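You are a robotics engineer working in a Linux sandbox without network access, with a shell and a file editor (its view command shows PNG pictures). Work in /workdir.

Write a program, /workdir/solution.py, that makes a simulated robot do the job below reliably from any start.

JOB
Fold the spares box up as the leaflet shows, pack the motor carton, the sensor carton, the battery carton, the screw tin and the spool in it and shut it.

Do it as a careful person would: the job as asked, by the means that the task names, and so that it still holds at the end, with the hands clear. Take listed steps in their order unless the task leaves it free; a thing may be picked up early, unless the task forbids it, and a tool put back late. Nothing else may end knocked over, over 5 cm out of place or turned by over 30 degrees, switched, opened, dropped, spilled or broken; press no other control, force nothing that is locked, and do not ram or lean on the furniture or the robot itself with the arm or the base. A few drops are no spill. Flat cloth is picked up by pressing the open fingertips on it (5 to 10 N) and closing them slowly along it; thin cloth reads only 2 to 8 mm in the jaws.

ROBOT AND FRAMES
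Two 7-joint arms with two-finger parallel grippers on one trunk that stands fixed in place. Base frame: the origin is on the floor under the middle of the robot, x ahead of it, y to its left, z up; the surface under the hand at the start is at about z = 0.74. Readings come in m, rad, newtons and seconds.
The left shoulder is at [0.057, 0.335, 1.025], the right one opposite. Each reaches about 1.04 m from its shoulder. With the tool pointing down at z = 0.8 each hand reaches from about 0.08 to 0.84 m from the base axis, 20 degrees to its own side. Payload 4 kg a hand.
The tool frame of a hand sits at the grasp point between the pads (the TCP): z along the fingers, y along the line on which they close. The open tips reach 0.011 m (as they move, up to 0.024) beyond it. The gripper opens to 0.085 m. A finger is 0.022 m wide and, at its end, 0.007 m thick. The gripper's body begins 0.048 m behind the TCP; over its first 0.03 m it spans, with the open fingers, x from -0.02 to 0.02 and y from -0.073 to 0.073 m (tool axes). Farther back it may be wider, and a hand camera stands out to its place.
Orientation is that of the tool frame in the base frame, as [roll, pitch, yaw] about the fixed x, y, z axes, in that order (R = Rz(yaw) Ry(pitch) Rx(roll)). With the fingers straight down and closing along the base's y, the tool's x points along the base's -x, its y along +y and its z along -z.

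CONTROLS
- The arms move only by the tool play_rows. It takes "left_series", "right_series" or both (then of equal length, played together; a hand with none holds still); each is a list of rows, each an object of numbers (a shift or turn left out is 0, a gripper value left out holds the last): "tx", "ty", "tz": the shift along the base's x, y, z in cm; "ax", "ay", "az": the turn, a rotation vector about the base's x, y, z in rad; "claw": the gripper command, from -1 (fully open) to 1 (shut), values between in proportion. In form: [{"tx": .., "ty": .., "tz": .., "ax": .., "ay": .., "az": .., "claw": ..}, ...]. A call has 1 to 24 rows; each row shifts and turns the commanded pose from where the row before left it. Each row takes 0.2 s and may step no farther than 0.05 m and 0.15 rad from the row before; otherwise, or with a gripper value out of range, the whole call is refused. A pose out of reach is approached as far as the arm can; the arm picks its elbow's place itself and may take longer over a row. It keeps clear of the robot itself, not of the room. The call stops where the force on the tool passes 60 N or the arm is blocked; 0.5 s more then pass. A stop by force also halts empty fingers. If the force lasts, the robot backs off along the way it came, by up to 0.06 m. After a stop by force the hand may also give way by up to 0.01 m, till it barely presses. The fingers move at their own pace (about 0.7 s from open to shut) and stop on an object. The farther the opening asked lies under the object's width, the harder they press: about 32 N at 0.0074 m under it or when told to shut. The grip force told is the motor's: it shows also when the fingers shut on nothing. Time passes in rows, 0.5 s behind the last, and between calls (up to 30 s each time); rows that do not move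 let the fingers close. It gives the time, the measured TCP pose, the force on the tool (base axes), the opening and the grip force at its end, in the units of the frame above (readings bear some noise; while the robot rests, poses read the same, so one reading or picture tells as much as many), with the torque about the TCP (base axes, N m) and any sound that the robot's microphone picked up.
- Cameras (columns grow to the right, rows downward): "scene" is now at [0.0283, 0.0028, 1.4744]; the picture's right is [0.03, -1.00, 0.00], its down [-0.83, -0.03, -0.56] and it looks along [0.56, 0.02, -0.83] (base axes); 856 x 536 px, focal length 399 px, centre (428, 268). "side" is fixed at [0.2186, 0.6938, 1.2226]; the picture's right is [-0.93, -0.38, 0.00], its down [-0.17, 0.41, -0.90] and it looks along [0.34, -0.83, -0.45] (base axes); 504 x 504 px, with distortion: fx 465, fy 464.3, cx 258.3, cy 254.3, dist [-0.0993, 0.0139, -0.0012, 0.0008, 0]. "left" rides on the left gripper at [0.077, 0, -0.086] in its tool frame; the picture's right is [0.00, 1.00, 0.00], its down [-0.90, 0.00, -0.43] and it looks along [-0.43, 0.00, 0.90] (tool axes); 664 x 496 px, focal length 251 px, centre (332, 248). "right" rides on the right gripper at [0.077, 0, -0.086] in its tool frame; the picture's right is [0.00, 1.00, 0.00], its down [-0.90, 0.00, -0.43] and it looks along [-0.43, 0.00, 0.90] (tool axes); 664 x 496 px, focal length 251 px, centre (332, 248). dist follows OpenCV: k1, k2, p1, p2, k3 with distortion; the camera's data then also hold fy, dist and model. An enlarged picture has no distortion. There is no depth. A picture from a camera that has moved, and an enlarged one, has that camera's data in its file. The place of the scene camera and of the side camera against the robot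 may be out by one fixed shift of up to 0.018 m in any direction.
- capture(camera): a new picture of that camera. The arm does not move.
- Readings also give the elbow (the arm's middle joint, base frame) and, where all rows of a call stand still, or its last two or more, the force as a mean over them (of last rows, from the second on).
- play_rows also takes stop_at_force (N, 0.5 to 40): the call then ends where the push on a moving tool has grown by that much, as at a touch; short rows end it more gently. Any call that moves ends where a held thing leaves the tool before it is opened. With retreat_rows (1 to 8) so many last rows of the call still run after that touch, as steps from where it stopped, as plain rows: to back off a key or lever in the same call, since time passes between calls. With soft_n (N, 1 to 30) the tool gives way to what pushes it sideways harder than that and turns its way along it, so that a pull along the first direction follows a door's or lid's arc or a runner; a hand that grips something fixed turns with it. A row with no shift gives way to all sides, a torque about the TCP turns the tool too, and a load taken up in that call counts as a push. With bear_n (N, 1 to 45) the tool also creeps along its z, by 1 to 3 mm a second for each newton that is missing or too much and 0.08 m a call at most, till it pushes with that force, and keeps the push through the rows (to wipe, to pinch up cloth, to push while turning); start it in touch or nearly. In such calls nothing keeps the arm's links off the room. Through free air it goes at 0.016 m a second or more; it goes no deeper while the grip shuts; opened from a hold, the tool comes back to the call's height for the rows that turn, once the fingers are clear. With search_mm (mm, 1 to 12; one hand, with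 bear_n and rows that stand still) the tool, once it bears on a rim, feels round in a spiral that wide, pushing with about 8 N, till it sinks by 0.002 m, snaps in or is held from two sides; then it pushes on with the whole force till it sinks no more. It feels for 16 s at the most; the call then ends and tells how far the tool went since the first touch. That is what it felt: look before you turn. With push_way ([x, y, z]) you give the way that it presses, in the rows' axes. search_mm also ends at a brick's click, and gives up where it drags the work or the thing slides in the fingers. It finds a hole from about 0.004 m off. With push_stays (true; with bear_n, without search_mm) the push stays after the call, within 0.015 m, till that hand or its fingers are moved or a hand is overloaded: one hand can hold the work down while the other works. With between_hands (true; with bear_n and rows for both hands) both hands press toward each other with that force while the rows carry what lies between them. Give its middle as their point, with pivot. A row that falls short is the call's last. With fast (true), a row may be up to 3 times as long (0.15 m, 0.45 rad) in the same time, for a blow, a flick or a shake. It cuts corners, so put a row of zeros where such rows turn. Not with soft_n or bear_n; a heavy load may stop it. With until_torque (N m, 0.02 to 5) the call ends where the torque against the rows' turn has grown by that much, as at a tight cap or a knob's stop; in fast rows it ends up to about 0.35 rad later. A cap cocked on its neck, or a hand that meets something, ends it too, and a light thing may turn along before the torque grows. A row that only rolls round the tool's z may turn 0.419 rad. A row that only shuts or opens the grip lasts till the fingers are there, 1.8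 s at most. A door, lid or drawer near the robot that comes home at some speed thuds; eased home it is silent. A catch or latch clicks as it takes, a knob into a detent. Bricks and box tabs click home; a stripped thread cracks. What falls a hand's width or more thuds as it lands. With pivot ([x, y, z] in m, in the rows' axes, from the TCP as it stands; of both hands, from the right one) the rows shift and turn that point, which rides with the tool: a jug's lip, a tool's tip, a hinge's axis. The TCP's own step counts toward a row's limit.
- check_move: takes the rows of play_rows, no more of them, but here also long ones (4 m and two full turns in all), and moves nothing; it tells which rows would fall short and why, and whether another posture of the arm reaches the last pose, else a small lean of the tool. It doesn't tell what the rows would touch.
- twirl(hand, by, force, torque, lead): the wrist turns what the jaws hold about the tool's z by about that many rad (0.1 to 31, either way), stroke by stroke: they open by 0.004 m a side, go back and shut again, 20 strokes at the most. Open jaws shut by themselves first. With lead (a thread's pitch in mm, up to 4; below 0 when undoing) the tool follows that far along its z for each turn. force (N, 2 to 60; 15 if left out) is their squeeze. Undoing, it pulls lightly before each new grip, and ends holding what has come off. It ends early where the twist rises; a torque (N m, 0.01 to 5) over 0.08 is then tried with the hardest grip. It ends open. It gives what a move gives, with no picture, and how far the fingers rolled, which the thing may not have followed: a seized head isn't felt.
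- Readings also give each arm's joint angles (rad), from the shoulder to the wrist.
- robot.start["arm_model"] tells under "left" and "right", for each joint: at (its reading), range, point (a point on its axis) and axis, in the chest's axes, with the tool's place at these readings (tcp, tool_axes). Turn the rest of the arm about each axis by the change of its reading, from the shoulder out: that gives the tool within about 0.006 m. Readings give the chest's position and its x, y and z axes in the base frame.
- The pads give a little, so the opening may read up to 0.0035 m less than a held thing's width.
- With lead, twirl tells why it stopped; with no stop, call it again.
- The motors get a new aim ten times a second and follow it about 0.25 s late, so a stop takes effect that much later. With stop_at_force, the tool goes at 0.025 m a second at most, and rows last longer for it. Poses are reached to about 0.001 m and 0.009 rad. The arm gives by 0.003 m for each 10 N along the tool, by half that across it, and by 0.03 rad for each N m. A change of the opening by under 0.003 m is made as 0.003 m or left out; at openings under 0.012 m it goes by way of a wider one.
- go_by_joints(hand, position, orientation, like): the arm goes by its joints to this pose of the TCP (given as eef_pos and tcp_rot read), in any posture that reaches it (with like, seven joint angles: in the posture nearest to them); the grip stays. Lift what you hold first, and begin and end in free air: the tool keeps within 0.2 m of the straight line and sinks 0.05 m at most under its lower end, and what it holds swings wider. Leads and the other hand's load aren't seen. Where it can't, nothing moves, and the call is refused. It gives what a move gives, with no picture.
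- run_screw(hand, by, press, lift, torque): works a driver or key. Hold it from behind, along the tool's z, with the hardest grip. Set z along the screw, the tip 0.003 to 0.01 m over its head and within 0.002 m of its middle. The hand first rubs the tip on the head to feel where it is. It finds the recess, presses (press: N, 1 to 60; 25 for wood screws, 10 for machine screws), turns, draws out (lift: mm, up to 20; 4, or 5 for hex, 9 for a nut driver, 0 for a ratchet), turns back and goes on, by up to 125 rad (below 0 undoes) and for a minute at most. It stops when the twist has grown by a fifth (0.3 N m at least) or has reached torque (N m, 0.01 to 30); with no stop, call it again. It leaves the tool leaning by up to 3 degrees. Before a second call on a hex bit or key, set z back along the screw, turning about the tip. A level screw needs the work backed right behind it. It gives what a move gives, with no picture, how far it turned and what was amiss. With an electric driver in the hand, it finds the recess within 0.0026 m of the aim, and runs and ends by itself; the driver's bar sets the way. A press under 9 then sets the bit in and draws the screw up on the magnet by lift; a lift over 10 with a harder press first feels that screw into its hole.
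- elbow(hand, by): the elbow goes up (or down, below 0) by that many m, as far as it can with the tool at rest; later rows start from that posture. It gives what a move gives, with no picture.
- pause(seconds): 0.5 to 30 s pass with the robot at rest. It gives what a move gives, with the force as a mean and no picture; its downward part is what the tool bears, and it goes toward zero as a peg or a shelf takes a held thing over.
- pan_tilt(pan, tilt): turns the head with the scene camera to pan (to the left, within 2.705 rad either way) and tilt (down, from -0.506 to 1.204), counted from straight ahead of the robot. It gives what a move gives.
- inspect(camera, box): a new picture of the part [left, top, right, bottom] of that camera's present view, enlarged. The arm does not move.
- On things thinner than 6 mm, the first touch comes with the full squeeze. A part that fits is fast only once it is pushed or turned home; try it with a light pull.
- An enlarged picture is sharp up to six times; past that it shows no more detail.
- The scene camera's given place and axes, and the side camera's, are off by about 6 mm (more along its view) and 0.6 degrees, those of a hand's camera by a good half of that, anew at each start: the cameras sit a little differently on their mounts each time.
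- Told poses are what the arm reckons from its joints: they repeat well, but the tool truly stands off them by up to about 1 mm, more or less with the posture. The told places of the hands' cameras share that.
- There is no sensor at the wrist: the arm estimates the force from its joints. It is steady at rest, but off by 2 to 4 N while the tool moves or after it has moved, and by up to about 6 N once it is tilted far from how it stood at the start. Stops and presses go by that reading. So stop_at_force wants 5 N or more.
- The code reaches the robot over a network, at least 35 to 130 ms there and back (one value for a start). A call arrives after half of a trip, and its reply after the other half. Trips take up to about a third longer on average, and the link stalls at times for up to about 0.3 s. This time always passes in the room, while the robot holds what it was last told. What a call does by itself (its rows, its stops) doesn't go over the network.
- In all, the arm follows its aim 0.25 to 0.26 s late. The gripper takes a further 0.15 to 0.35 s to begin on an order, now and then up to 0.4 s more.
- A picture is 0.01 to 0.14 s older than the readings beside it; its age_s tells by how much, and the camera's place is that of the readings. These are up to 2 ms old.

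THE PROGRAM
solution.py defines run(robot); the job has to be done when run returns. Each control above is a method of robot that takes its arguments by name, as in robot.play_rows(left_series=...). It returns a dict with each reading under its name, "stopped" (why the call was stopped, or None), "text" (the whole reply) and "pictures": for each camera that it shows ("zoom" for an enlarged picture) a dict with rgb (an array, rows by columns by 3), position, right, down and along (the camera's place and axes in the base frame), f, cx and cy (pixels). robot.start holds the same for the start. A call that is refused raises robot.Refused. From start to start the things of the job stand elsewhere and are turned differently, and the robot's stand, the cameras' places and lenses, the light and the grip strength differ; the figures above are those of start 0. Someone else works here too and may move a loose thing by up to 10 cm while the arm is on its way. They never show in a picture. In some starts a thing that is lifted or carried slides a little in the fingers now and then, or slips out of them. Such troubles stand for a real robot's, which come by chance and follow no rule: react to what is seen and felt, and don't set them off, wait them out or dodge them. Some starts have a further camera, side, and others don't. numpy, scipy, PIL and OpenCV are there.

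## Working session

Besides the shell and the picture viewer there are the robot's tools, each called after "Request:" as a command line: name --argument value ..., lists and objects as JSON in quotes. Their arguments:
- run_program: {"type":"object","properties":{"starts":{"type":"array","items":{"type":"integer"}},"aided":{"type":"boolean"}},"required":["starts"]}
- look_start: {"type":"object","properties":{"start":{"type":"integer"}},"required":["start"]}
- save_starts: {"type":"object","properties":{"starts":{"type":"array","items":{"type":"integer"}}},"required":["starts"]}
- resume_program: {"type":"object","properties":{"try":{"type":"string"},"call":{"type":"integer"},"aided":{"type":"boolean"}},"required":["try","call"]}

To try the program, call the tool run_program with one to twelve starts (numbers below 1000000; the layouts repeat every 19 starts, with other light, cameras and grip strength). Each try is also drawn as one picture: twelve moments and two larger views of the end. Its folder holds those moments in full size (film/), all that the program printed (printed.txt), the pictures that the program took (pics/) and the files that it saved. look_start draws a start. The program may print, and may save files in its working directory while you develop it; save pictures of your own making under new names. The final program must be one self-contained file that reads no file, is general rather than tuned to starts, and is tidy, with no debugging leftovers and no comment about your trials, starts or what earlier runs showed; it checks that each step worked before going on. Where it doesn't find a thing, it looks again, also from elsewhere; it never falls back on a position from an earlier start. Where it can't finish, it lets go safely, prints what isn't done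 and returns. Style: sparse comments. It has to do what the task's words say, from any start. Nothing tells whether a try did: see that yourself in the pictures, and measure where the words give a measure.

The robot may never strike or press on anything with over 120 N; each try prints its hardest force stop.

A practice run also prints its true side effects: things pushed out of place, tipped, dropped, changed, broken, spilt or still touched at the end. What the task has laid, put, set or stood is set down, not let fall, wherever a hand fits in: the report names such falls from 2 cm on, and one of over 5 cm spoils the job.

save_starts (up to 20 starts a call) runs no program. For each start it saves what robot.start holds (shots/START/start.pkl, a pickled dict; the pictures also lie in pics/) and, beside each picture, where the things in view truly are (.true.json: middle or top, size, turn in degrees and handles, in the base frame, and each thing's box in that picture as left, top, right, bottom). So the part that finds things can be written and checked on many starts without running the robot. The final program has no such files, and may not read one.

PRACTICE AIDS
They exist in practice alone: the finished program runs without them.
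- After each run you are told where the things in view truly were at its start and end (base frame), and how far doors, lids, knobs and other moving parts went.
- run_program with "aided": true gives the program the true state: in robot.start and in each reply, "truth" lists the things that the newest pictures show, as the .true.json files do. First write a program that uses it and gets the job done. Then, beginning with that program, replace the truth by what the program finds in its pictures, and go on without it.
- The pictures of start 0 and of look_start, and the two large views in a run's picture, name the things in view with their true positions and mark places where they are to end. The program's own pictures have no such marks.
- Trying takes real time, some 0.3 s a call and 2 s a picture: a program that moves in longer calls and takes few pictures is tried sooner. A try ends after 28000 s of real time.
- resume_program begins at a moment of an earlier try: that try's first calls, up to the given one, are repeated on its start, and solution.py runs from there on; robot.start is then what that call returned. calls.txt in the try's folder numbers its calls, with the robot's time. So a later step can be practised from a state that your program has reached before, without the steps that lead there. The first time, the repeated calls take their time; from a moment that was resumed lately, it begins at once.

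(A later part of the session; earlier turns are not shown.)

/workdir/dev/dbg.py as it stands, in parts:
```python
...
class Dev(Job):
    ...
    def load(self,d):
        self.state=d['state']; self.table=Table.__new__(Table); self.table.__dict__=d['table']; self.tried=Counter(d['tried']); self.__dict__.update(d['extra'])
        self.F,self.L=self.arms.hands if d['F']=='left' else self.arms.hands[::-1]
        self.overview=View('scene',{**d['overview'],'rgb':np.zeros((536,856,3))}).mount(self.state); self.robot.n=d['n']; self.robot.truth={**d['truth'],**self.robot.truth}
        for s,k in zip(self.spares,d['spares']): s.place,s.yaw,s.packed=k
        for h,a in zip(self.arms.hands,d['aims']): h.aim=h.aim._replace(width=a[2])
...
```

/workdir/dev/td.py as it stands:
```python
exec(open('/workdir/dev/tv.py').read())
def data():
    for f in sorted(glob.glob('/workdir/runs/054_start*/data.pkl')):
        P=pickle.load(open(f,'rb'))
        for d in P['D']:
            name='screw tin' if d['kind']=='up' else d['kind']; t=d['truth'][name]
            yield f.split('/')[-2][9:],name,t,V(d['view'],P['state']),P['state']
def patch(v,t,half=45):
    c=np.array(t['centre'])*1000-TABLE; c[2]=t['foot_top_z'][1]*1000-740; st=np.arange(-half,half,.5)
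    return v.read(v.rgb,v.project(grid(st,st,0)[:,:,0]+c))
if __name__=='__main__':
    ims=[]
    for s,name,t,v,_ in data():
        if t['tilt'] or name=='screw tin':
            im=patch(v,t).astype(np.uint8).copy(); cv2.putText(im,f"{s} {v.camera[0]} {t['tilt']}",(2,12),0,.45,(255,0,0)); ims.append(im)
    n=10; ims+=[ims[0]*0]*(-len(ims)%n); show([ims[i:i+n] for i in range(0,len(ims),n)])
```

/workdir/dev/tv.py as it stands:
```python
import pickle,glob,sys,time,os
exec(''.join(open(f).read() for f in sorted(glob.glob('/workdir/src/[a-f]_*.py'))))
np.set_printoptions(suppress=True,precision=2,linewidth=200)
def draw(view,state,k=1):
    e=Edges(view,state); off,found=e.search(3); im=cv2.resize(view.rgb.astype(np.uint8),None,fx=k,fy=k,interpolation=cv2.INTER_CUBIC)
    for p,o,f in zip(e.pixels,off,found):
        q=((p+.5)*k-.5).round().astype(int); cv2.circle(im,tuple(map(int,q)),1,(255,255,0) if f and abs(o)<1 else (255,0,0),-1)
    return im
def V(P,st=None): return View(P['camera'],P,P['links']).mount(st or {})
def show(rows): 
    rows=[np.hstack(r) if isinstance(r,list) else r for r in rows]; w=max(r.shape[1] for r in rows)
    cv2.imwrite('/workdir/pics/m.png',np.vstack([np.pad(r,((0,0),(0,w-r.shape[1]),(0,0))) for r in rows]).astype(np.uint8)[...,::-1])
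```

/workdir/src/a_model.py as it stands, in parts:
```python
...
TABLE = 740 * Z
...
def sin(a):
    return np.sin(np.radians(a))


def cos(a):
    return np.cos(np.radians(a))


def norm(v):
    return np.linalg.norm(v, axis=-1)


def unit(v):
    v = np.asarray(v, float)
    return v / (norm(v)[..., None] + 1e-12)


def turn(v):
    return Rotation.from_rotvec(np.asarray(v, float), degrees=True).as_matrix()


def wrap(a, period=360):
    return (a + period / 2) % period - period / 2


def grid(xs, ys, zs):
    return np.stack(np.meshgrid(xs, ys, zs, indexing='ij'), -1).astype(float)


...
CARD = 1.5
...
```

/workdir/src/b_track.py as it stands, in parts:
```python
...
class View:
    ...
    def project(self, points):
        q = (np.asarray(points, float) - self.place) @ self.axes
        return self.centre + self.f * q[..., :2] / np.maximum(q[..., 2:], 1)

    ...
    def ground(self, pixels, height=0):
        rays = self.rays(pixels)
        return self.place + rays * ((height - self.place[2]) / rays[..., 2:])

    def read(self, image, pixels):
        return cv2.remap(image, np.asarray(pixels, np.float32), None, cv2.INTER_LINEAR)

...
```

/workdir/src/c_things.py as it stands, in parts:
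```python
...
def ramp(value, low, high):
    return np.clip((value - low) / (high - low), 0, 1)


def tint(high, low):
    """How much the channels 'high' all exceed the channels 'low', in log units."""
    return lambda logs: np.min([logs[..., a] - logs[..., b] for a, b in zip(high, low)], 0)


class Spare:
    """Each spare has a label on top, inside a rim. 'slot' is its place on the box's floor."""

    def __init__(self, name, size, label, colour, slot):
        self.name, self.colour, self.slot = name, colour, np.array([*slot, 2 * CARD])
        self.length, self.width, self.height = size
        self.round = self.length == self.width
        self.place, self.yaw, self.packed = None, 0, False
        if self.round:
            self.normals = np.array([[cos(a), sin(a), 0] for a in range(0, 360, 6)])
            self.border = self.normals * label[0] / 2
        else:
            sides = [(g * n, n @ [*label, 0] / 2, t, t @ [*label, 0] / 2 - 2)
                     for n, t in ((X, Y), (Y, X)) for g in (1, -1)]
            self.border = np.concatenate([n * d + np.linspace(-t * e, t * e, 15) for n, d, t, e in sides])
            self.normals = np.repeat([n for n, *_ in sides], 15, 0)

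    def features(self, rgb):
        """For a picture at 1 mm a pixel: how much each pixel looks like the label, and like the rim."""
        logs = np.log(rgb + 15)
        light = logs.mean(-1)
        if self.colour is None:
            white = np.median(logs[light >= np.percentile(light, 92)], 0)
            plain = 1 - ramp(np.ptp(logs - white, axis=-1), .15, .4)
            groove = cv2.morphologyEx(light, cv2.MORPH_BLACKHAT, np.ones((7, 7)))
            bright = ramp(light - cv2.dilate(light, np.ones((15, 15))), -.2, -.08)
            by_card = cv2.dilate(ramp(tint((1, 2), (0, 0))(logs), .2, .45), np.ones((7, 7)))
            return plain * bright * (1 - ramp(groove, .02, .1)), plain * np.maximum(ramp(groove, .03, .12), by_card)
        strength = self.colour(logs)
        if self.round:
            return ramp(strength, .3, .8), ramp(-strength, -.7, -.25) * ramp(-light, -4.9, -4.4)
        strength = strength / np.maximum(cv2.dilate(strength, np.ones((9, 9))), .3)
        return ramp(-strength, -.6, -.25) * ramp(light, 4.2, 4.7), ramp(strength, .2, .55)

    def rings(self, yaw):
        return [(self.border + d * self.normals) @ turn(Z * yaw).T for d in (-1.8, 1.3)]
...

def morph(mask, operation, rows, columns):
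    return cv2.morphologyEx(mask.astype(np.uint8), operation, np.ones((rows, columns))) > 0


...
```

```bash
cd /workdir && cp src/c_things.py dev/c_things_old.py && python3 - <<'E'
p='src/c_things.py'; s=open(p).read()
a=s.index('def tint('); b=s.index('def morph(')
new='''def tint(high, low):
    """Tells where in a picture, given in log units, the channels 'high' all exceed the channels 'low'."""
    def colour(logs):
        strength = np.min([logs[..., a] - logs[..., b] for a, b in zip(high, low)], 0)
        return ramp(strength / np.maximum(cv2.dilate(strength, np.ones((9, 9))), .3), .2, .55)
    return colour


def plain(logs):
    light = logs.mean(-1)
    white = np.median(logs[light >= np.percentile(light, 92)], 0)
    return 1 - ramp(np.ptp(logs - white, axis=-1), .2, .45)


def silver(logs):
    return plain(logs) * ramp(logs.mean(-1), 4.4, 4.8)


def red_or_black(logs):
    red = ramp(logs[..., 0] - logs[..., 1:].max(-1), .3, .8)
    return np.maximum(red, plain(logs) * ramp(-logs.mean(-1), -4.85, -4.6))


def edge_map(logs):
    """Crests of the gradient, as complex numbers of twice their angle: both sides of an edge count alike."""
    rows, columns = np.gradient(cv2.GaussianBlur(logs, (0, 0), .6), axis=(0, 1))
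    power = (rows ** 2 + columns ** 2).sum(-1)
    return ((rows + 1j * columns) ** 2).sum(-1) / (cv2.dilate(power, np.ones((3, 3))) + .03 ** 2)


# A way in which a spare can lie: its size, the edges that show from above, and a patch that has its colour.
Lie = namedtuple('Lie', 'size round edge tangent patch')
Match = namedtuple('Match', 'score place yaw lie')


def flat_lie(size, face, margin):
    if face[0] == face[1]:
        normals = np.array([[cos(a), sin(a), 0] for a in range(0, 360, 6)])
        edge = normals * face[0] / 2
    else:
        sides = [(g * n, n @ [*face, 0] / 2, t * (t @ [*face, 0] / 2 - 2))
                 for n, t in ((X, Y), (Y, X)) for g in (1, -1)]
        edge = np.concatenate([n * d + np.linspace(-t, t, 15) for n, d, t in sides])
        normals = np.repeat([n for n, *_ in sides], 15, 0)
    return Lie(size, face[0] == face[1], edge, np.cross(Z, normals), edge + margin * normals)


def wheel_lie(diameter, width):
    arc = np.array([[cos(a), 0, sin(a)] for a in range(15, 166, 5)])
    top = (arc - Z) * diameter / 2
    edge = np.concatenate([top + g * (width / 2 - .5) * Y for g in (1, -1)])
    return Lie((diameter, width, diameter), False, edge, np.tile(np.cross(Y, arc), (2, 1)), top)


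class Spare:
    """A spare lies label up, unless it has fallen. 'slot' is its place on the box's floor."""

    def __init__(self, name, size, label, colour, slot):
        self.name, self.colour, self.slot = name, colour, np.array([*slot, 2 * CARD])
        length, width, height = size
        disc = length == width
        self.lies = [flat_lie(size, label, -1.8 if disc else 1.3),
                     flat_lie(size, (length - .5, width - .5), -1.3),
                     wheel_lie(width, height) if disc else flat_lie((length, height, width), (length, height), -1.8)]
        self.place, self.yaw, self.lie, self.packed, self.fallen = None, 0, self.lies[0], False, False

    def match(self, view, middle, span):
        """The best match within 'span' of 'middle'."""
        best = max((self.match_lie(view, middle, span, lie) for lie in self.lies[:2 + self.fallen]),
                   key=lambda m: m.score)
        return self.match_lie(view, best.place, 3, best.lie) if span > 10 else best

    def match_lie(self, view, middle, span, lie):
        half, top = int(span) + 40, middle + lie.size[2] * Z
        steps, ray = np.arange(-half, half + 1), top - view.place
        logs = np.log(view.read(view.rgb, view.project(grid(steps, steps, 0)[:, :, 0] + top)) + 15)
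        edges = edge_map(logs)
        maps = [m.astype(np.float32) for m in (edges.real, edges.imag, self.colour(logs))]

        def score(yaw, mean):
            edge, tangent, patch = ((p @ turn(Z * yaw).T - ray / ray[2] * p[:, 2:])[:, :2] for p in lie[2:])
            normal = -(unit(tangent) @ [1, 1j]) ** 2
            return ((mean(maps[0], edge, normal.real) + mean(maps[1], edge, normal.imag))
                    * mean(maps[2], patch, np.ones(len(patch))))

        def everywhere(image, points, weights):
            kernel = np.zeros((81, 81), np.float32)
            np.add.at(kernel, tuple(np.rint(points + 40).astype(int).T), weights / len(points))
            return cv2.filter2D(image, -1, kernel)[40:-40, 40:-40]

        def nearby(image, points, weights):
            return view.read(image, (spots[:, None] + points + 40)[..., ::-1]) @ weights / len(points)

        scores = np.array([score(yaw, everywhere) for yaw in range(0, 1 if lie.round else 180, 4)])
        k, i, j = np.unravel_index(scores.argmax(), scores.shape)
        spots = grid(i + np.arange(-1.5, 1.6, .25), j + np.arange(-1.5, 1.6, .25), 0).reshape(-1, 3)[:, :2]
        yaws = [0] if lie.round else 4 * k + np.arange(-4, 4.1, .5)
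        scores = np.array([score(yaw, nearby) for yaw in yaws])
        weights = np.maximum(scores - .95 * scores.max(), 0) + 1e-12
        place = middle + [*np.average(spots, 0, weights.sum(0)) - int(span), 0]
        return Match(scores.max(), place, np.average(yaws, 0, weights.sum(1)), lie)

    def points(self):
        length, width, height = self.lie.size
        if self.lie.round:
            foot = unit(self.lie.edge[::3]) * width / 2
        else:
            foot = grid(np.linspace(-.5, .5, 9) * length, np.linspace(-.5, .5, 5) * width, 0).reshape(-1, 3)
        foot = self.place + foot @ turn(Z * self.yaw).T
        return np.r_[foot, foot + height * Z]


def make_spares():
    return [Spare('motor carton', (62, 28, 20), (56.5, 23), tint((0, 1), (2, 2)), (38, -27)),
            Spare('sensor carton', (52, 30, 18), (47, 25), tint((0, 2), (1, 1)), (-50, 29)),
            Spare('battery carton', (56, 34, 17), (51, 29), tint((1, 2), (0, 1)), (-42, -24)),
            Spare('screw tin', (38, 38, 17), (32.5, 32.5), silver, (57, 28)),
            Spare('spool', (42, 42, 18), (31.5, 31.5), red_or_black, (7, 33))]


'''
open(p,'w').write(s[:a]+new+s[b:])
E
cat > dev/te.py <<'E'
__name__='x'; exec(open('/workdir/dev/td.py').read())
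S={s.name:s for s in make_spares()}; rng=np.random.default_rng(0); out=[]
for s,name,t,v,st in data():
    sp=S[name]; sp.fallen=True; c=np.array(t['centre'])*[1000,1000,0]; c[2]=3*(t['foot_top_z'][0]>.7415)
    t0=time.time(); m=sp.match(v,c+[*rng.uniform(-30,30,2),0],80); each=[sp.match_lie(v,c,6,l).score for l in sp.lies]
    out.append(f"{s:>2} {name[:3]} {v.camera[0]} t{t['tilt']:<3} lie{[l is m.lie for l in sp.lies].index(True)} {m.score:.2f} e{(m.place-c)[0]:5.1f}{(m.place-c)[1]:5.1f} y{0 if m.lie.round else wrap(m.yaw-t['yaw'],180):3.0f} [{each[0]:.2f} {each[1]:.2f} {each[2]:.2f}]")
out.sort(key=lambda l:l[3:8]); h=(len(out)+1)//2
for a,b in zip(out[:h],out[h:]+['']): print(a,' | ',b)
E
time python3 dev/te.py
```

```text
11 bat l t90  lie2 0.67 e  0.1  1.0 y  0 [0.09 0.12 0.67]  |   5 scr r t0   lie0 0.75 e  1.1  0.2 y  0 [0.73 0.41 0.27]
16 bat l t90  lie2 0.70 e -0.3  1.0 y -1 [0.14 0.27 0.69]  |   5 scr r t0   lie0 0.64 e -0.2 -0.5 y  0 [0.63 0.45 0.26]
 4 bat l t90  lie2 0.68 e  0.6  1.3 y  1 [0.12 0.18 0.68]  |   5 scr r t0   lie1 0.50 e -0.3  0.9 y  0 [0.42 0.50 0.17]
 8 bat l t180 lie1 0.71 e -0.1 -0.6 y -0 [0.37 0.73 0.21]  |   5 scr r t0   lie1 0.57 e -0.2  0.7 y  0 [0.42 0.57 0.28]
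13 bat r t90  lie2 0.69 e -0.3  0.1 y  0 [0.10 0.09 0.68]  |   8 scr r t0   lie0 0.80 e  2.5 -1.0 y  0 [0.77 0.50 0.30]
11 bat s t90  lie2 0.63 e -0.7 -1.4 y  0 [0.17 0.20 0.64]  |   8 scr r t0   lie1 0.57 e  1.9 -1.9 y  0 [0.53 0.56 0.25]
13 bat s t90  lie2 0.61 e -0.5 -0.5 y  0 [0.17 0.16 0.62]  |   8 scr r t0   lie1 0.69 e  0.3 -1.0 y  0 [0.44 0.69 0.22]
16 bat s t90  lie2 0.59 e -0.4 -0.3 y -1 [0.14 0.18 0.59]  |   8 scr r t0   lie1 0.64 e  0.8  0.3 y  0 [0.46 0.63 0.20]
 4 bat s t90  lie2 0.62 e -0.8  1.6 y  0 [0.10 0.18 0.60]  |   8 scr r t90  lie2 0.41 e 51.5 -4.4 y-15 [0.35 0.31 0.32]
 8 bat s t180 lie1 0.78 e -1.1 -0.1 y -1 [0.32 0.77 0.30]  |  11 scr s t0   lie0 0.71 e -1.0 -0.5 y  0 [0.68 0.37 0.33]
11 mot l t0   lie0 0.78 e -0.2  1.8 y -0 [0.77 0.65 0.25]  |  11 scr s t180 lie1 0.69 e -2.0  0.7 y  0 [0.39 0.69 0.28]
 4 mot l t0   lie0 0.76 e  0.7 -0.5 y  1 [0.74 0.64 0.28]  |  13 scr s t0   lie0 0.68 e -0.8 -0.4 y  0 [0.65 0.37 0.30]
 8 mot l t0   lie0 0.84 e  0.4  0.4 y  0 [0.83 0.76 0.35]  |  13 scr s t0   lie0 0.68 e -0.6  0.2 y  0 [0.65 0.37 0.29]
13 mot r t0   lie0 0.80 e  0.1 -0.6 y -0 [0.81 0.71 0.22]  |  16 scr s t0   lie0 0.73 e -0.8  0.1 y  0 [0.71 0.46 0.34]
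16 mot r t0   lie1 0.77 e  1.3 -0.2 y  0 [0.68 0.77 0.20]  |  16 scr s t180 lie1 0.48 e -1.5  1.0 y  0 [0.34 0.47 0.30]
11 mot s t0   lie1 0.74 e -0.3 -1.6 y -1 [0.73 0.73 0.31]  |   4 scr s t0   lie0 0.73 e  0.5  1.7 y  0 [0.68 0.35 0.33]
13 mot s t0   lie1 0.79 e  0.0 -0.9 y -1 [0.75 0.79 0.36]  |   4 scr s t0   lie0 0.74 e  1.4  1.2 y  0 [0.69 0.52 0.25]
16 mot s t0   lie0 0.80 e  1.0 -0.4 y  0 [0.77 0.79 0.39]  |   5 scr s t0   lie0 0.71 e -1.0  1.5 y  0 [0.67 0.36 0.33]
 4 mot s t0   lie0 0.72 e -1.6  0.8 y  1 [0.71 0.71 0.28]  |   8 scr s t0   lie0 0.71 e -0.1  1.1 y  0 [0.70 0.41 0.34]
 8 mot s t0   lie1 0.81 e  0.4 -1.3 y  0 [0.74 0.79 0.34]  |   8 scr s t90  lie2 0.34 e -3.2  0.9 y -2 [0.14 0.16 0.33]
11 scr r t0   lie0 0.80 e -0.1 -1.0 y  0 [0.80 0.41 0.30]  |  13 sen l t90  lie2 0.66 e  0.0 -0.4 y -0 [0.20 0.22 0.66]
11 scr r t0   lie1 0.57 e  0.1 -1.0 y  0 [0.37 0.57 0.23]  |  16 sen l t0   lie0 0.72 e  0.2  2.0 y -0 [0.72 0.46 0.29]
11 scr r t0   lie1 0.68 e -0.4 -1.2 y  0 [0.29 0.67 0.16]  |   4 sen l t0   lie0 0.74 e -0.6 -0.5 y  0 [0.73 0.62 0.11]
11 scr r t0   lie1 0.56 e -0.8 -0.8 y  0 [0.39 0.56 0.18]  |   8 sen l t0   lie0 0.75 e  0.6  0.2 y  0 [0.76 0.53 0.17]
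11 scr r t180 lie1 0.75 e -0.8 -0.9 y  0 [0.42 0.75 0.21]  |  11 sen r t90  lie2 0.76 e -0.5 -0.5 y -1 [0.15 0.24 0.75]
13 scr r t0   lie0 0.79 e  0.0 -0.2 y  0 [0.78 0.51 0.25]  |  11 sen s t90  lie2 0.63 e -0.8  0.9 y -1 [0.19 0.26 0.64]
13 scr r t0   lie1 0.49 e -2.9 -0.2 y  0 [0.45 0.49 0.27]  |  13 sen s t90  lie2 0.58 e -1.2 -1.2 y -1 [0.16 0.24 0.57]
13 scr r t0   lie1 0.69 e -0.2 -0.3 y  0 [0.33 0.69 0.23]  |  16 sen s t0   lie0 0.72 e  1.5 -0.8 y -0 [0.72 0.60 0.36]
13 scr r t0   lie1 0.79 e -0.5 -0.2 y  0 [0.32 0.76 0.25]  |   4 sen s t0   lie0 0.75 e -2.2 -0.7 y  0 [0.74 0.73 0.33]
13 scr r t0   lie1 0.69 e  0.2 -0.0 y  0 [0.38 0.69 0.24]  |   8 sen s t0   lie0 0.74 e -0.2 -0.6 y  0 [0.73 0.72 0.35]
16 scr r t0   lie0 0.70 e  1.1 -0.9 y  0 [0.70 0.43 0.28]  |  11 spo r t180 lie1 0.58 e -0.6 -0.4 y  0 [0.26 0.60 0.21]
16 scr r t0   lie1 0.52 e  1.3 -1.9 y  0 [0.48 0.53 0.24]  |  13 spo r t180 lie1 0.68 e -0.9  0.4 y  0 [0.25 0.68 0.18]
16 scr r t0   lie1 0.55 e  0.0 -1.1 y  0 [0.38 0.55 0.15]  |  16 spo r t90  lie2 0.47 e-87.2  0.9 y-88 [0.22 0.17 0.35]
16 scr r t0   lie0 0.64 e -0.7 -0.6 y  0 [0.61 0.44 0.20]  |   4 spo r t0   lie1 0.71 e  0.7 -0.3 y  0 [0.64 0.71 0.20]
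16 scr r t180 lie0 0.47 e  0.2 -1.0 y  0 [0.48 0.41 0.15]  |   8 spo r t0   lie1 0.73 e  1.1 -1.5 y  0 [0.66 0.73 0.13]
 4 scr r t0   lie0 0.80 e  1.0  0.1 y  0 [0.80 0.43 0.19]  |  11 spo s t180 lie1 0.68 e -0.9 -0.3 y  0 [0.22 0.65 0.20]
 4 scr r t0   lie0 0.67 e -0.2 -0.1 y  0 [0.67 0.53 0.30]  |  13 spo s t180 lie1 0.68 e -1.1  0.7 y  0 [0.21 0.68 0.14]
 4 scr r t0   lie1 0.61 e  0.1  1.0 y  0 [0.44 0.61 0.17]  |  16 spo s t90  lie2 0.50 e -0.0  0.2 y  0 [0.22 0.35 0.50]
 4 scr r t0   lie1 0.63 e  0.5  1.7 y  0 [0.46 0.60 0.30]  |   4 spo s t0   lie0 0.74 e  2.2  2.1 y  0 [0.75 0.66 0.20]
 4 scr r t0   lie0 0.59 e  0.3 -0.4 y  0 [0.57 0.56 0.27]  |   8 spo s t0   lie0 0.75 e  0.3  1.0 y  0 [0.76 0.70 0.18]
real	1m12.237s
user	1m12.240s
sys	0m0.116s
```

```bash
cd /workdir && python3 - <<'E'
p='src/c_things.py'; s=open(p).read()
a=s.index('# A way in which'); b=s.index('    def points(self):')
new='''Match = namedtuple('Match', 'score place yaw lie')


class Lie:
    """A way in which a spare can lie: its size, an outline on its top, and a ring beside that with its colour."""

    def __init__(self, size, outline, margin):
        self.length, self.width, self.height = size
        self.round = self.length == self.width
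        if self.round:
            self.normals = np.array([[cos(a), sin(a), 0] for a in range(0, 360, 6)])
            self.edge = self.normals * outline[0] / 2
        else:
            half = np.array([*outline, 0]) / 2
            sides = [(g * n, t * (t @ half - 2)) for n, t in ((X, Y), (Y, X)) for g in (1, -1)]
            self.edge = np.concatenate([n * half + np.linspace(-t, t, 15) for n, t in sides])
            self.normals = np.repeat([n for n, _ in sides], 15, 0)
        self.ring = self.edge + margin * self.normals

    def match(self, view, colour, middle, span):
        steps = np.arange(-span - 40, span + 41)
        points = grid(steps, steps, 0)[:, :, 0] + middle + self.height * Z
        logs = np.log(view.read(view.rgb, view.project(points)) + 15)
        edges = edge_map(logs)
        real, imaginary, coloured = (m.astype(np.float32) for m in (edges.real, edges.imag, colour(logs)))

        def score(yaw, mean):
            edge, normals, ring = ((p @ turn(Z * yaw).T)[:, :2] for p in (self.edge, self.normals, self.ring))
            double = (normals @ [1, 1j]) ** 2
            sharp = mean(real, edge, double.real) + mean(imaginary, edge, double.imag)
            return sharp * mean(coloured, ring, np.ones(len(ring)))

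        def everywhere(image, offsets, weights):
            kernel = np.zeros((81, 81), np.float32)
            np.add.at(kernel, tuple(np.rint(offsets + 40).astype(int).T), weights / len(offsets))
            return cv2.filter2D(image, -1, kernel)[40:-40, 40:-40]

        def nearby(image, offsets, weights):
            return view.read(image, (spots[:, None] + offsets + 40)[..., ::-1]) @ weights / len(offsets)

        scores = np.array([score(yaw, everywhere) for yaw in range(0, 1 if self.round else 180, 4)])
        k, i, j = np.unravel_index(scores.argmax(), scores.shape)
        spots = grid(i + np.arange(-1.5, 1.6, .25), j + np.arange(-1.5, 1.6, .25), 0).reshape(-1, 3)[:, :2]
        yaws = [0] if self.round else 4 * k + np.arange(-4, 4.1, .5)
        scores = np.array([score(yaw, nearby) for yaw in yaws])
        weights = np.maximum(scores - .95 * scores.max(), 0) + 1e-12
        place = middle + [*np.average(spots, 0, weights.sum(0)) - span, 0]
        return Match(scores.max(), place, np.average(yaws, 0, weights.sum(1)), self)


class Spare:
    """A spare lies label up, unless it has fallen. 'slot' is its place on the box's floor."""

    def __init__(self, name, size, label, colour, slot):
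        self.name, self.colour, self.slot = name, colour, np.array([*slot, 2 * CARD])
        length, width, height = size
        self.lies = [Lie(size, label, -1.8 if length == width else 1.3), Lie(size, (length - .5, width - .5), -1.3)]
        if length != width:
            self.lies.append(Lie((length, height, width), (length, height), -1.8))
        self.place, self.yaw, self.lie, self.packed, self.fallen = None, 0, self.lies[0], False, False

    def match(self, view, middle, span):
        """The best match within 'span' of 'middle'."""
        return max((lie.match(view, self.colour, middle, span) for lie in self.lies[:2 + self.fallen]),
                   key=lambda m: m.score)

'''
s=s[:a]+new+s[b:]
a=s.index('    def points(self):'); b=s.index('def make_spares')
s=s[:a]+'''    def points(self):
        lie, steps = self.lie, np.linspace(-.5, .5, 9)
        foot = lie.normals[::3] * lie.width / 2 if lie.round else grid(steps * lie.length, steps[::2] * lie.width, 0)
        foot = self.place + foot.reshape(-1, 3) @ turn(Z * self.yaw).T
        return np.r_[foot, foot + lie.height * Z]


'''+s[b:]
open(p,'w').write(s)
E
cat > dev/tf.py <<'E'
exec(open('/workdir/dev/tv.py').read())
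from multiprocessing import Pool
cv2.setNumThreads(1)
def hide(v,t):
    c=np.array(t['centre'])*1000-TABLE; P=grid([-.5,.5],[-.5,.5],[-.5,.5]).reshape(-1,3)*(np.array(t['size'])*1000+8)@turn(Z*t['yaw']).T+c
    m=np.zeros(v.rgb.shape[:2],np.uint8); cv2.fillConvexPoly(m,cv2.convexHull(v.project(P).astype(np.int32)),1)
    v.rgb=cv2.inpaint(v.rgb.astype(np.uint8),m,3,cv2.INPAINT_TELEA).astype(np.float32); return v
def one(n):
    P=pickle.load(open(f'/workdir/runs/037_start{n}/data.pkl','rb')); line=f'{n}'
    for sp in make_spares():
        t=P['truth'][sp.name]; c=np.array(t['centre'])*[1000,1000,0]; sp.fallen=True
        m=max((sp.match(V(v,P['state']),np.array([680,y,0.]),155) for v,y in zip(P['tiles'],(-270,0,270))),key=lambda m:m.score)
        f=max([sp.match(hide(V(v,P['state']),t),np.array([680,y,0.]),155) for v,y in zip(P['tiles'],(-270,0,270))],key=lambda m:m.score)
        h=max([sp.match(w,w.ground(w.centre)*[1,1,0],150) for w in [hide(V(v,P['state']),t) for v in P['views'][1:]]],key=lambda m:m.score)
        line+=f" | {sp.name[:3]} {m.score:.2f} e{norm(m.place-c):.1f} F{f.score:.2f}({sp.lies.index(f.lie)}) H{h.score:.2f}({sp.lies.index(h.lie)})"
    return line
with Pool() as p: print('\n'.join(p.map(one,range(10))))
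E
nproc; time python3 dev/tf.py
```

```text
2
Still running in the background as job /tmp/bash_jobs.1000/ec4e6b3c1183 (pid 6835).
```

```bash
cd /workdir && cat /tmp/bash_jobs.1000/ec4e6b3c1183/stdout | tail; tail -12 /tmp/bash_jobs.1000/ec4e6b3c1183/stderr
```

```text
2
    with Pool() as p: print('\n'.join(p.map(one,range(10))))
                                      ~~~~~^^^^^^^^^^^^^^^
    return self._map_async(func, iterable, mapstar, chunksize).get()
           ~~~~~~~~~~~~~~~~~~~~~~~~~~~~~~~~~~~~~~~~~~~~~~~~~~~~~~~^^
    raise self._value
FileNotFoundError: [Errno 2] No such file or directory: '/workdir/runs/037_start6/data.pkl'

real	10m13.943s
user	20m13.146s
sys	0m4.043s
```

```bash
cd /workdir && ls runs/037_*/data.pkl | tr '\n' ' ' && python3 - <<'E'
p='src/c_things.py'; s=open(p).read()
s=s.replace('''        scores = np.array([score(yaw, everywhere) for yaw in range(0, 1 if self.round else 180, 4)])
''','''        scores = np.array([score(yaw, everywhere) for yaw in range(0, 1 if self.round else 180, 6)])
''').replace('4 * k + np.arange(-4, 4.1, .5)','6 * k + np.arange(-5, 5.1, .5)')
s=s.replace('''        edges = edge_map(logs)
        real, imaginary, coloured = (m.astype(np.float32) for m in (edges.real, edges.imag, colour(logs)))
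''','''        edges = edge_map(logs)
        real, imaginary, coloured = (m.astype(np.float32) for m in (edges.real, edges.imag, colour(logs)))
        if coloured.sum() < len(self.ring):
            return Match(0, middle, 0, self)
''')
open(p,'w').write(s)
p='dev/tf.py'; s=open(p).read()
s=s.replace("with Pool() as p: print('\\n'.join(p.map(one,range(10))))","with Pool() as p:\n    for l in p.imap(one,[int(f.split('start')[1][0]) for f in sorted(glob.glob('/workdir/runs/037_*/data.pkl'))]): print(l,flush=True)").replace("P['views'][1:]","P['views'][1::2]")
open(p,'w').write(s)
E
OMP_NUM_THREADS=1 timeout 570 python3 dev/tf.py
```

```text
runs/037_start0/data.pkl runs/037_start1/data.pkl runs/037_start2/data.pkl runs/037_start3/data.pkl runs/037_start4/data.pkl runs/037_start5/data.pkl runs/037_start7/data.pkl runs/037_start8/data.pkl runs/037_start9/data.pkl 0 | mot 0.80 e2.0 F0.17(2) H0.12(0) | sen 0.67 e2.6 F0.20(2) H0.00(0) | bat 0.72 e2.5 F0.34(2) H0.00(0) | scr 0.67 e1.1 F0.38(1) H0.24(0) | spo 0.75 e1.2 F0.45(0) H0.25(0)
1 | mot 0.85 e1.2 F0.06(2) H0.06(2) | sen 0.68 e1.1 F0.06(0) H0.00(0) | bat 0.77 e0.4 F0.09(2) H0.00(0) | scr 0.68 e0.9 F0.26(1) H0.33(0) | spo 0.75 e0.6 F0.16(1) H0.27(0)
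2 | mot 0.75 e2.4 F0.04(2) H0.08(0) | sen 0.68 e2.0 F0.28(2) H0.00(0) | bat 0.69 e1.3 F0.23(2) H0.00(0) | scr 0.68 e1.1 F0.34(0) H0.36(0) | spo 0.72 e1.7 F0.15(0) H0.27(0)
3 | mot 0.70 e1.6 F0.18(2) H0.02(0) | sen 0.69 e1.6 F0.32(2) H0.00(0) | bat 0.79 e2.2 F0.33(2) H0.00(0) | scr 0.64 e1.7 F0.32(0) H0.24(0) | spo 0.76 e430.8 F0.76(0) H0.26(0)
4 | mot 0.74 e2.1 F0.08(2) H0.07(0) | sen 0.68 e1.6 F0.06(0) H0.00(0) | bat 0.63 e1.7 F0.09(2) H0.00(0) | scr 0.76 e2.2 F0.26(0) H0.31(0) | spo 0.72 e2.9 F0.21(1) H0.22(0)
5 | mot 0.78 e1.7 F0.24(1) H0.24(0) | sen 0.67 e2.2 F0.05(2) H0.00(0) | bat 0.70 e2.1 F0.41(2) H0.00(0) | scr 0.71 e2.1 F0.32(0) H0.24(0) | spo 0.76 e2.1 F0.44(0) H0.26(1)
7 | mot 0.81 e1.2 F0.10(2) H0.16(0) | sen 0.69 e1.8 F0.30(2) H0.00(0) | bat 0.66 e1.8 F0.21(2) H0.00(0) | scr 0.71 e2.0 F0.31(0) H0.23(0) | spo 0.76 e2.8 F0.12(0) H0.27(0)
8 | mot 0.76 e0.6 F0.05(0) H0.05(2) | sen 0.74 e0.4 F0.30(2) H0.00(0) | bat 0.71 e1.0 F0.10(2) H0.00(0) | scr 0.75 e1.2 F0.30(1) H0.30(1) | spo 0.77 e1.1 F0.13(1) H0.25(0)
9 | mot 0.72 e2.4 F0.32(1) H0.36(2) | sen 0.66 e2.8 F0.04(2) H0.00(0) | bat 0.76 e2.2 F0.00(0) H0.00(0) | scr 0.65 e2.5 F0.29(0) H0.31(0) | spo 0.73 e3.2 F0.19(0) H0.24(0)
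```

```bash
cd /workdir && python3 - <<'E'
p='src/c_things.py'; s=open(p).read()
def rep(a,b):
    global s
    assert s.count(a)==1,(a,s.count(a)); s=s.replace(a,b)
rep('''def red_or_black(logs):
    red = ramp(logs[..., 0] - logs[..., 1:].max(-1), .3, .8)
    return np.maximum(red, plain(logs) * ramp(-logs.mean(-1), -4.85, -4.6))
''','''def red(logs):
    return ramp(logs[..., 0] - logs[..., 1:].max(-1), .3, .8)


def black(logs):
    return ramp(logs[..., 1:].max(-1) - logs[..., 0], -.7, -.25) * ramp(-logs.max(-1), -5, -4.65)
''')
rep('''an outline on its top, and a ring beside that with its colour."""

    def __init__(self, size, outline, margin):''','''an outline on its top, and the colours at distances out from that."""

    def __init__(self, size, outline, colours):''')
rep('''        self.ring = self.edge + margin * self.normals

    def match(self, view, colour, middle, span):''','''        self.colours = colours

    def match(self, view, middle, span):''')
rep('''        real, imaginary, coloured = (m.astype(np.float32) for m in (edges.real, edges.imag, colour(logs)))
        if coloured.sum() < len(self.ring):
            return Match(0, middle, 0, self)
''','''        rings = [(offset, colour(logs)) for offset, colour in self.colours.items()]
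        if min(image.sum() for _, image in rings) < len(self.edge):
            return Match(0, middle, 0, self)
''')
rep('''            edge, normals, ring = ((p @ turn(Z * yaw).T)[:, :2] for p in (self.edge, self.normals, self.ring))
            double = (normals @ [1, 1j]) ** 2
            sharp = mean(real, edge, double.real) + mean(imaginary, edge, double.imag)
            return sharp * mean(coloured, ring, np.ones(len(ring)))
''','''            edge, normals = ((p @ turn(Z * yaw).T)[:, :2] for p in (self.edge, self.normals))
            double = (normals @ [1, 1j]) ** 2
            total = mean(edges.real, edge, double.real) + mean(edges.imag, edge, double.imag)
            for offset, image in rings:
                total *= mean(image, edge + offset * normals, abs(double))
            return total
''')
rep('''    def __init__(self, name, size, label, colour, slot):
        self.name, self.colour, self.slot = name, colour, np.array([*slot, 2 * CARD])
        length, width, height = size
        self.lies = [Lie(size, label, -1.8 if length == width else 1.3), Lie(size, (length - .5, width - .5), -1.3)]
        if length != width:
            self.lies.append(Lie((length, height, width), (length, height), -1.8))
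''','''    def __init__(self, name, size, colour, label, label_colours, slot):
        self.name, self.slot = name, np.array([*slot, 2 * CARD])
        length, width, height = size
        self.lies = [Lie(size, label, label_colours or {1.3: colour}),
                     Lie(size, (length - .5, width - .5), {-1.3: colour})]
        if length != width:
            self.lies.append(Lie((length, height, width), (length, height), {-1.8: colour}))
''')
rep('''        return max((lie.match(view, self.colour, middle, span) for lie in self.lies[:2 + self.fallen]),
                   key=lambda m: m.score)
''','''        return max((lie.match(view, middle, span) for lie in self.lies[:2 + self.fallen]), key=lambda m: m.score)
''')
a=s.index('    def __init__(self, name, size, colour, label'); 
rep('label, label_colours, slot):','label, slot, label_colours=None):')
a=s.index('def make_spares'); b=s.index('def morph(')
s=s[:a]+'''def make_spares():
    return [Spare('motor carton', (62, 28, 20), tint((0, 1), (2, 2)), (56.5, 23), (38, -27)),
            Spare('sensor carton', (52, 30, 18), tint((0, 2), (1, 1)), (47, 25), (-50, 29)),
            Spare('battery carton', (56, 34, 17), tint((1, 2), (0, 1)), (51, 29), (-42, -24)),
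            Spare('screw tin', (38, 38, 17), silver, (32.5, 32.5), (57, 28), {-1.8: silver}),
            Spare('spool', (42, 42, 18), black, (31.5, 31.5), (7, 33), {-1.8: red, 2.2: black})]


'''+s[b:]
open(p,'w').write(s)
p='dev/te.py'; s=open(p).read()
s=s.replace("sp.match_lie(v,c,6,l).score for l in sp.lies]","l.match(v,c,6).score for l in sp.lies]+[0]").replace("    sp=S[name];","    if name not in sys.argv[1:]: continue\n    sp=S[name];")
open(p,'w').write(s)
p='dev/tf.py'; s=open(p).read()
s=s.replace("make_spares():","make_spares()[4:]:")
open(p,'w').write(s)
E
OMP_NUM_THREADS=1 python3 dev/tf.py; python3 dev/te.py spool "sensor carton"
```

```text
0 | spo 0.75 e1.2 F0.18(1) H0.28(1)
1 | spo 0.75 e0.6 F0.20(1) H0.22(1)
2 | spo 0.72 e1.7 F0.20(1) H0.24(1)
3 | spo 0.73 e1.7 F0.23(1) H0.18(1)
4 | spo 0.72 e2.9 F0.24(1) H0.22(1)
5 | spo 0.76 e2.1 F0.22(1) H0.26(1)
7 | spo 0.76 e2.8 F0.14(1) H0.22(1)
8 | spo 0.77 e1.1 F0.25(1) H0.22(1)
9 | spo 0.73 e3.2 F0.17(1) H0.23(1)
13 sen l t90  lie2 0.66 e  0.0 -0.4 y  0 [0.20 0.23 0.66]  |  11 spo r t180 lie1 0.65 e -0.6 -0.4 y  0 [0.04 0.65 0.00]
16 sen l t0   lie0 0.71 e  0.2  2.0 y -0 [0.72 0.46 0.29]  |  13 spo r t180 lie1 0.69 e -1.0  0.4 y  0 [0.02 0.69 0.00]
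 4 sen l t0   lie0 0.73 e -0.6 -0.5 y  0 [0.73 0.62 0.11]  |  16 spo r t90  lie1 0.12 e 18.6 14.3 y  0 [0.05 0.09 0.00]
 8 sen l t0   lie0 0.76 e  0.6  0.2 y  0 [0.76 0.53 0.17]  |   4 spo r t0   lie1 0.72 e  0.7 -0.3 y  0 [0.62 0.72 0.00]
11 sen r t90  lie2 0.76 e -0.5 -0.5 y -1 [0.15 0.24 0.75]  |   8 spo r t0   lie1 0.73 e  1.1 -1.5 y  0 [0.66 0.73 0.00]
11 sen s t90  lie2 0.65 e -0.8  0.8 y -1 [0.15 0.26 0.64]  |  11 spo s t180 lie1 0.68 e -0.9 -0.3 y  0 [0.02 0.65 0.00]
13 sen s t90  lie2 0.57 e -1.2 -1.3 y -1 [0.16 0.24 0.57]  |  13 spo s t180 lie1 0.67 e -1.2  0.8 y  0 [0.00 0.68 0.00]
16 sen s t0   lie0 0.73 e  1.5 -0.8 y -0 [0.72 0.60 0.36]  |  16 spo s t90  lie1 0.24 e  0.6  1.0 y  0 [0.08 0.21 0.00]
 4 sen s t0   lie0 0.74 e -2.2 -0.6 y  0 [0.74 0.73 0.33]  |   4 spo s t0   lie0 0.74 e  2.2  2.1 y  0 [0.75 0.66 0.00]
 8 sen s t0   lie0 0.74 e -0.2 -0.6 y  0 [0.73 0.72 0.35]  |   8 spo s t0   lie0 0.76 e  0.3  1.0 y  0 [0.76 0.70 0.00]
```

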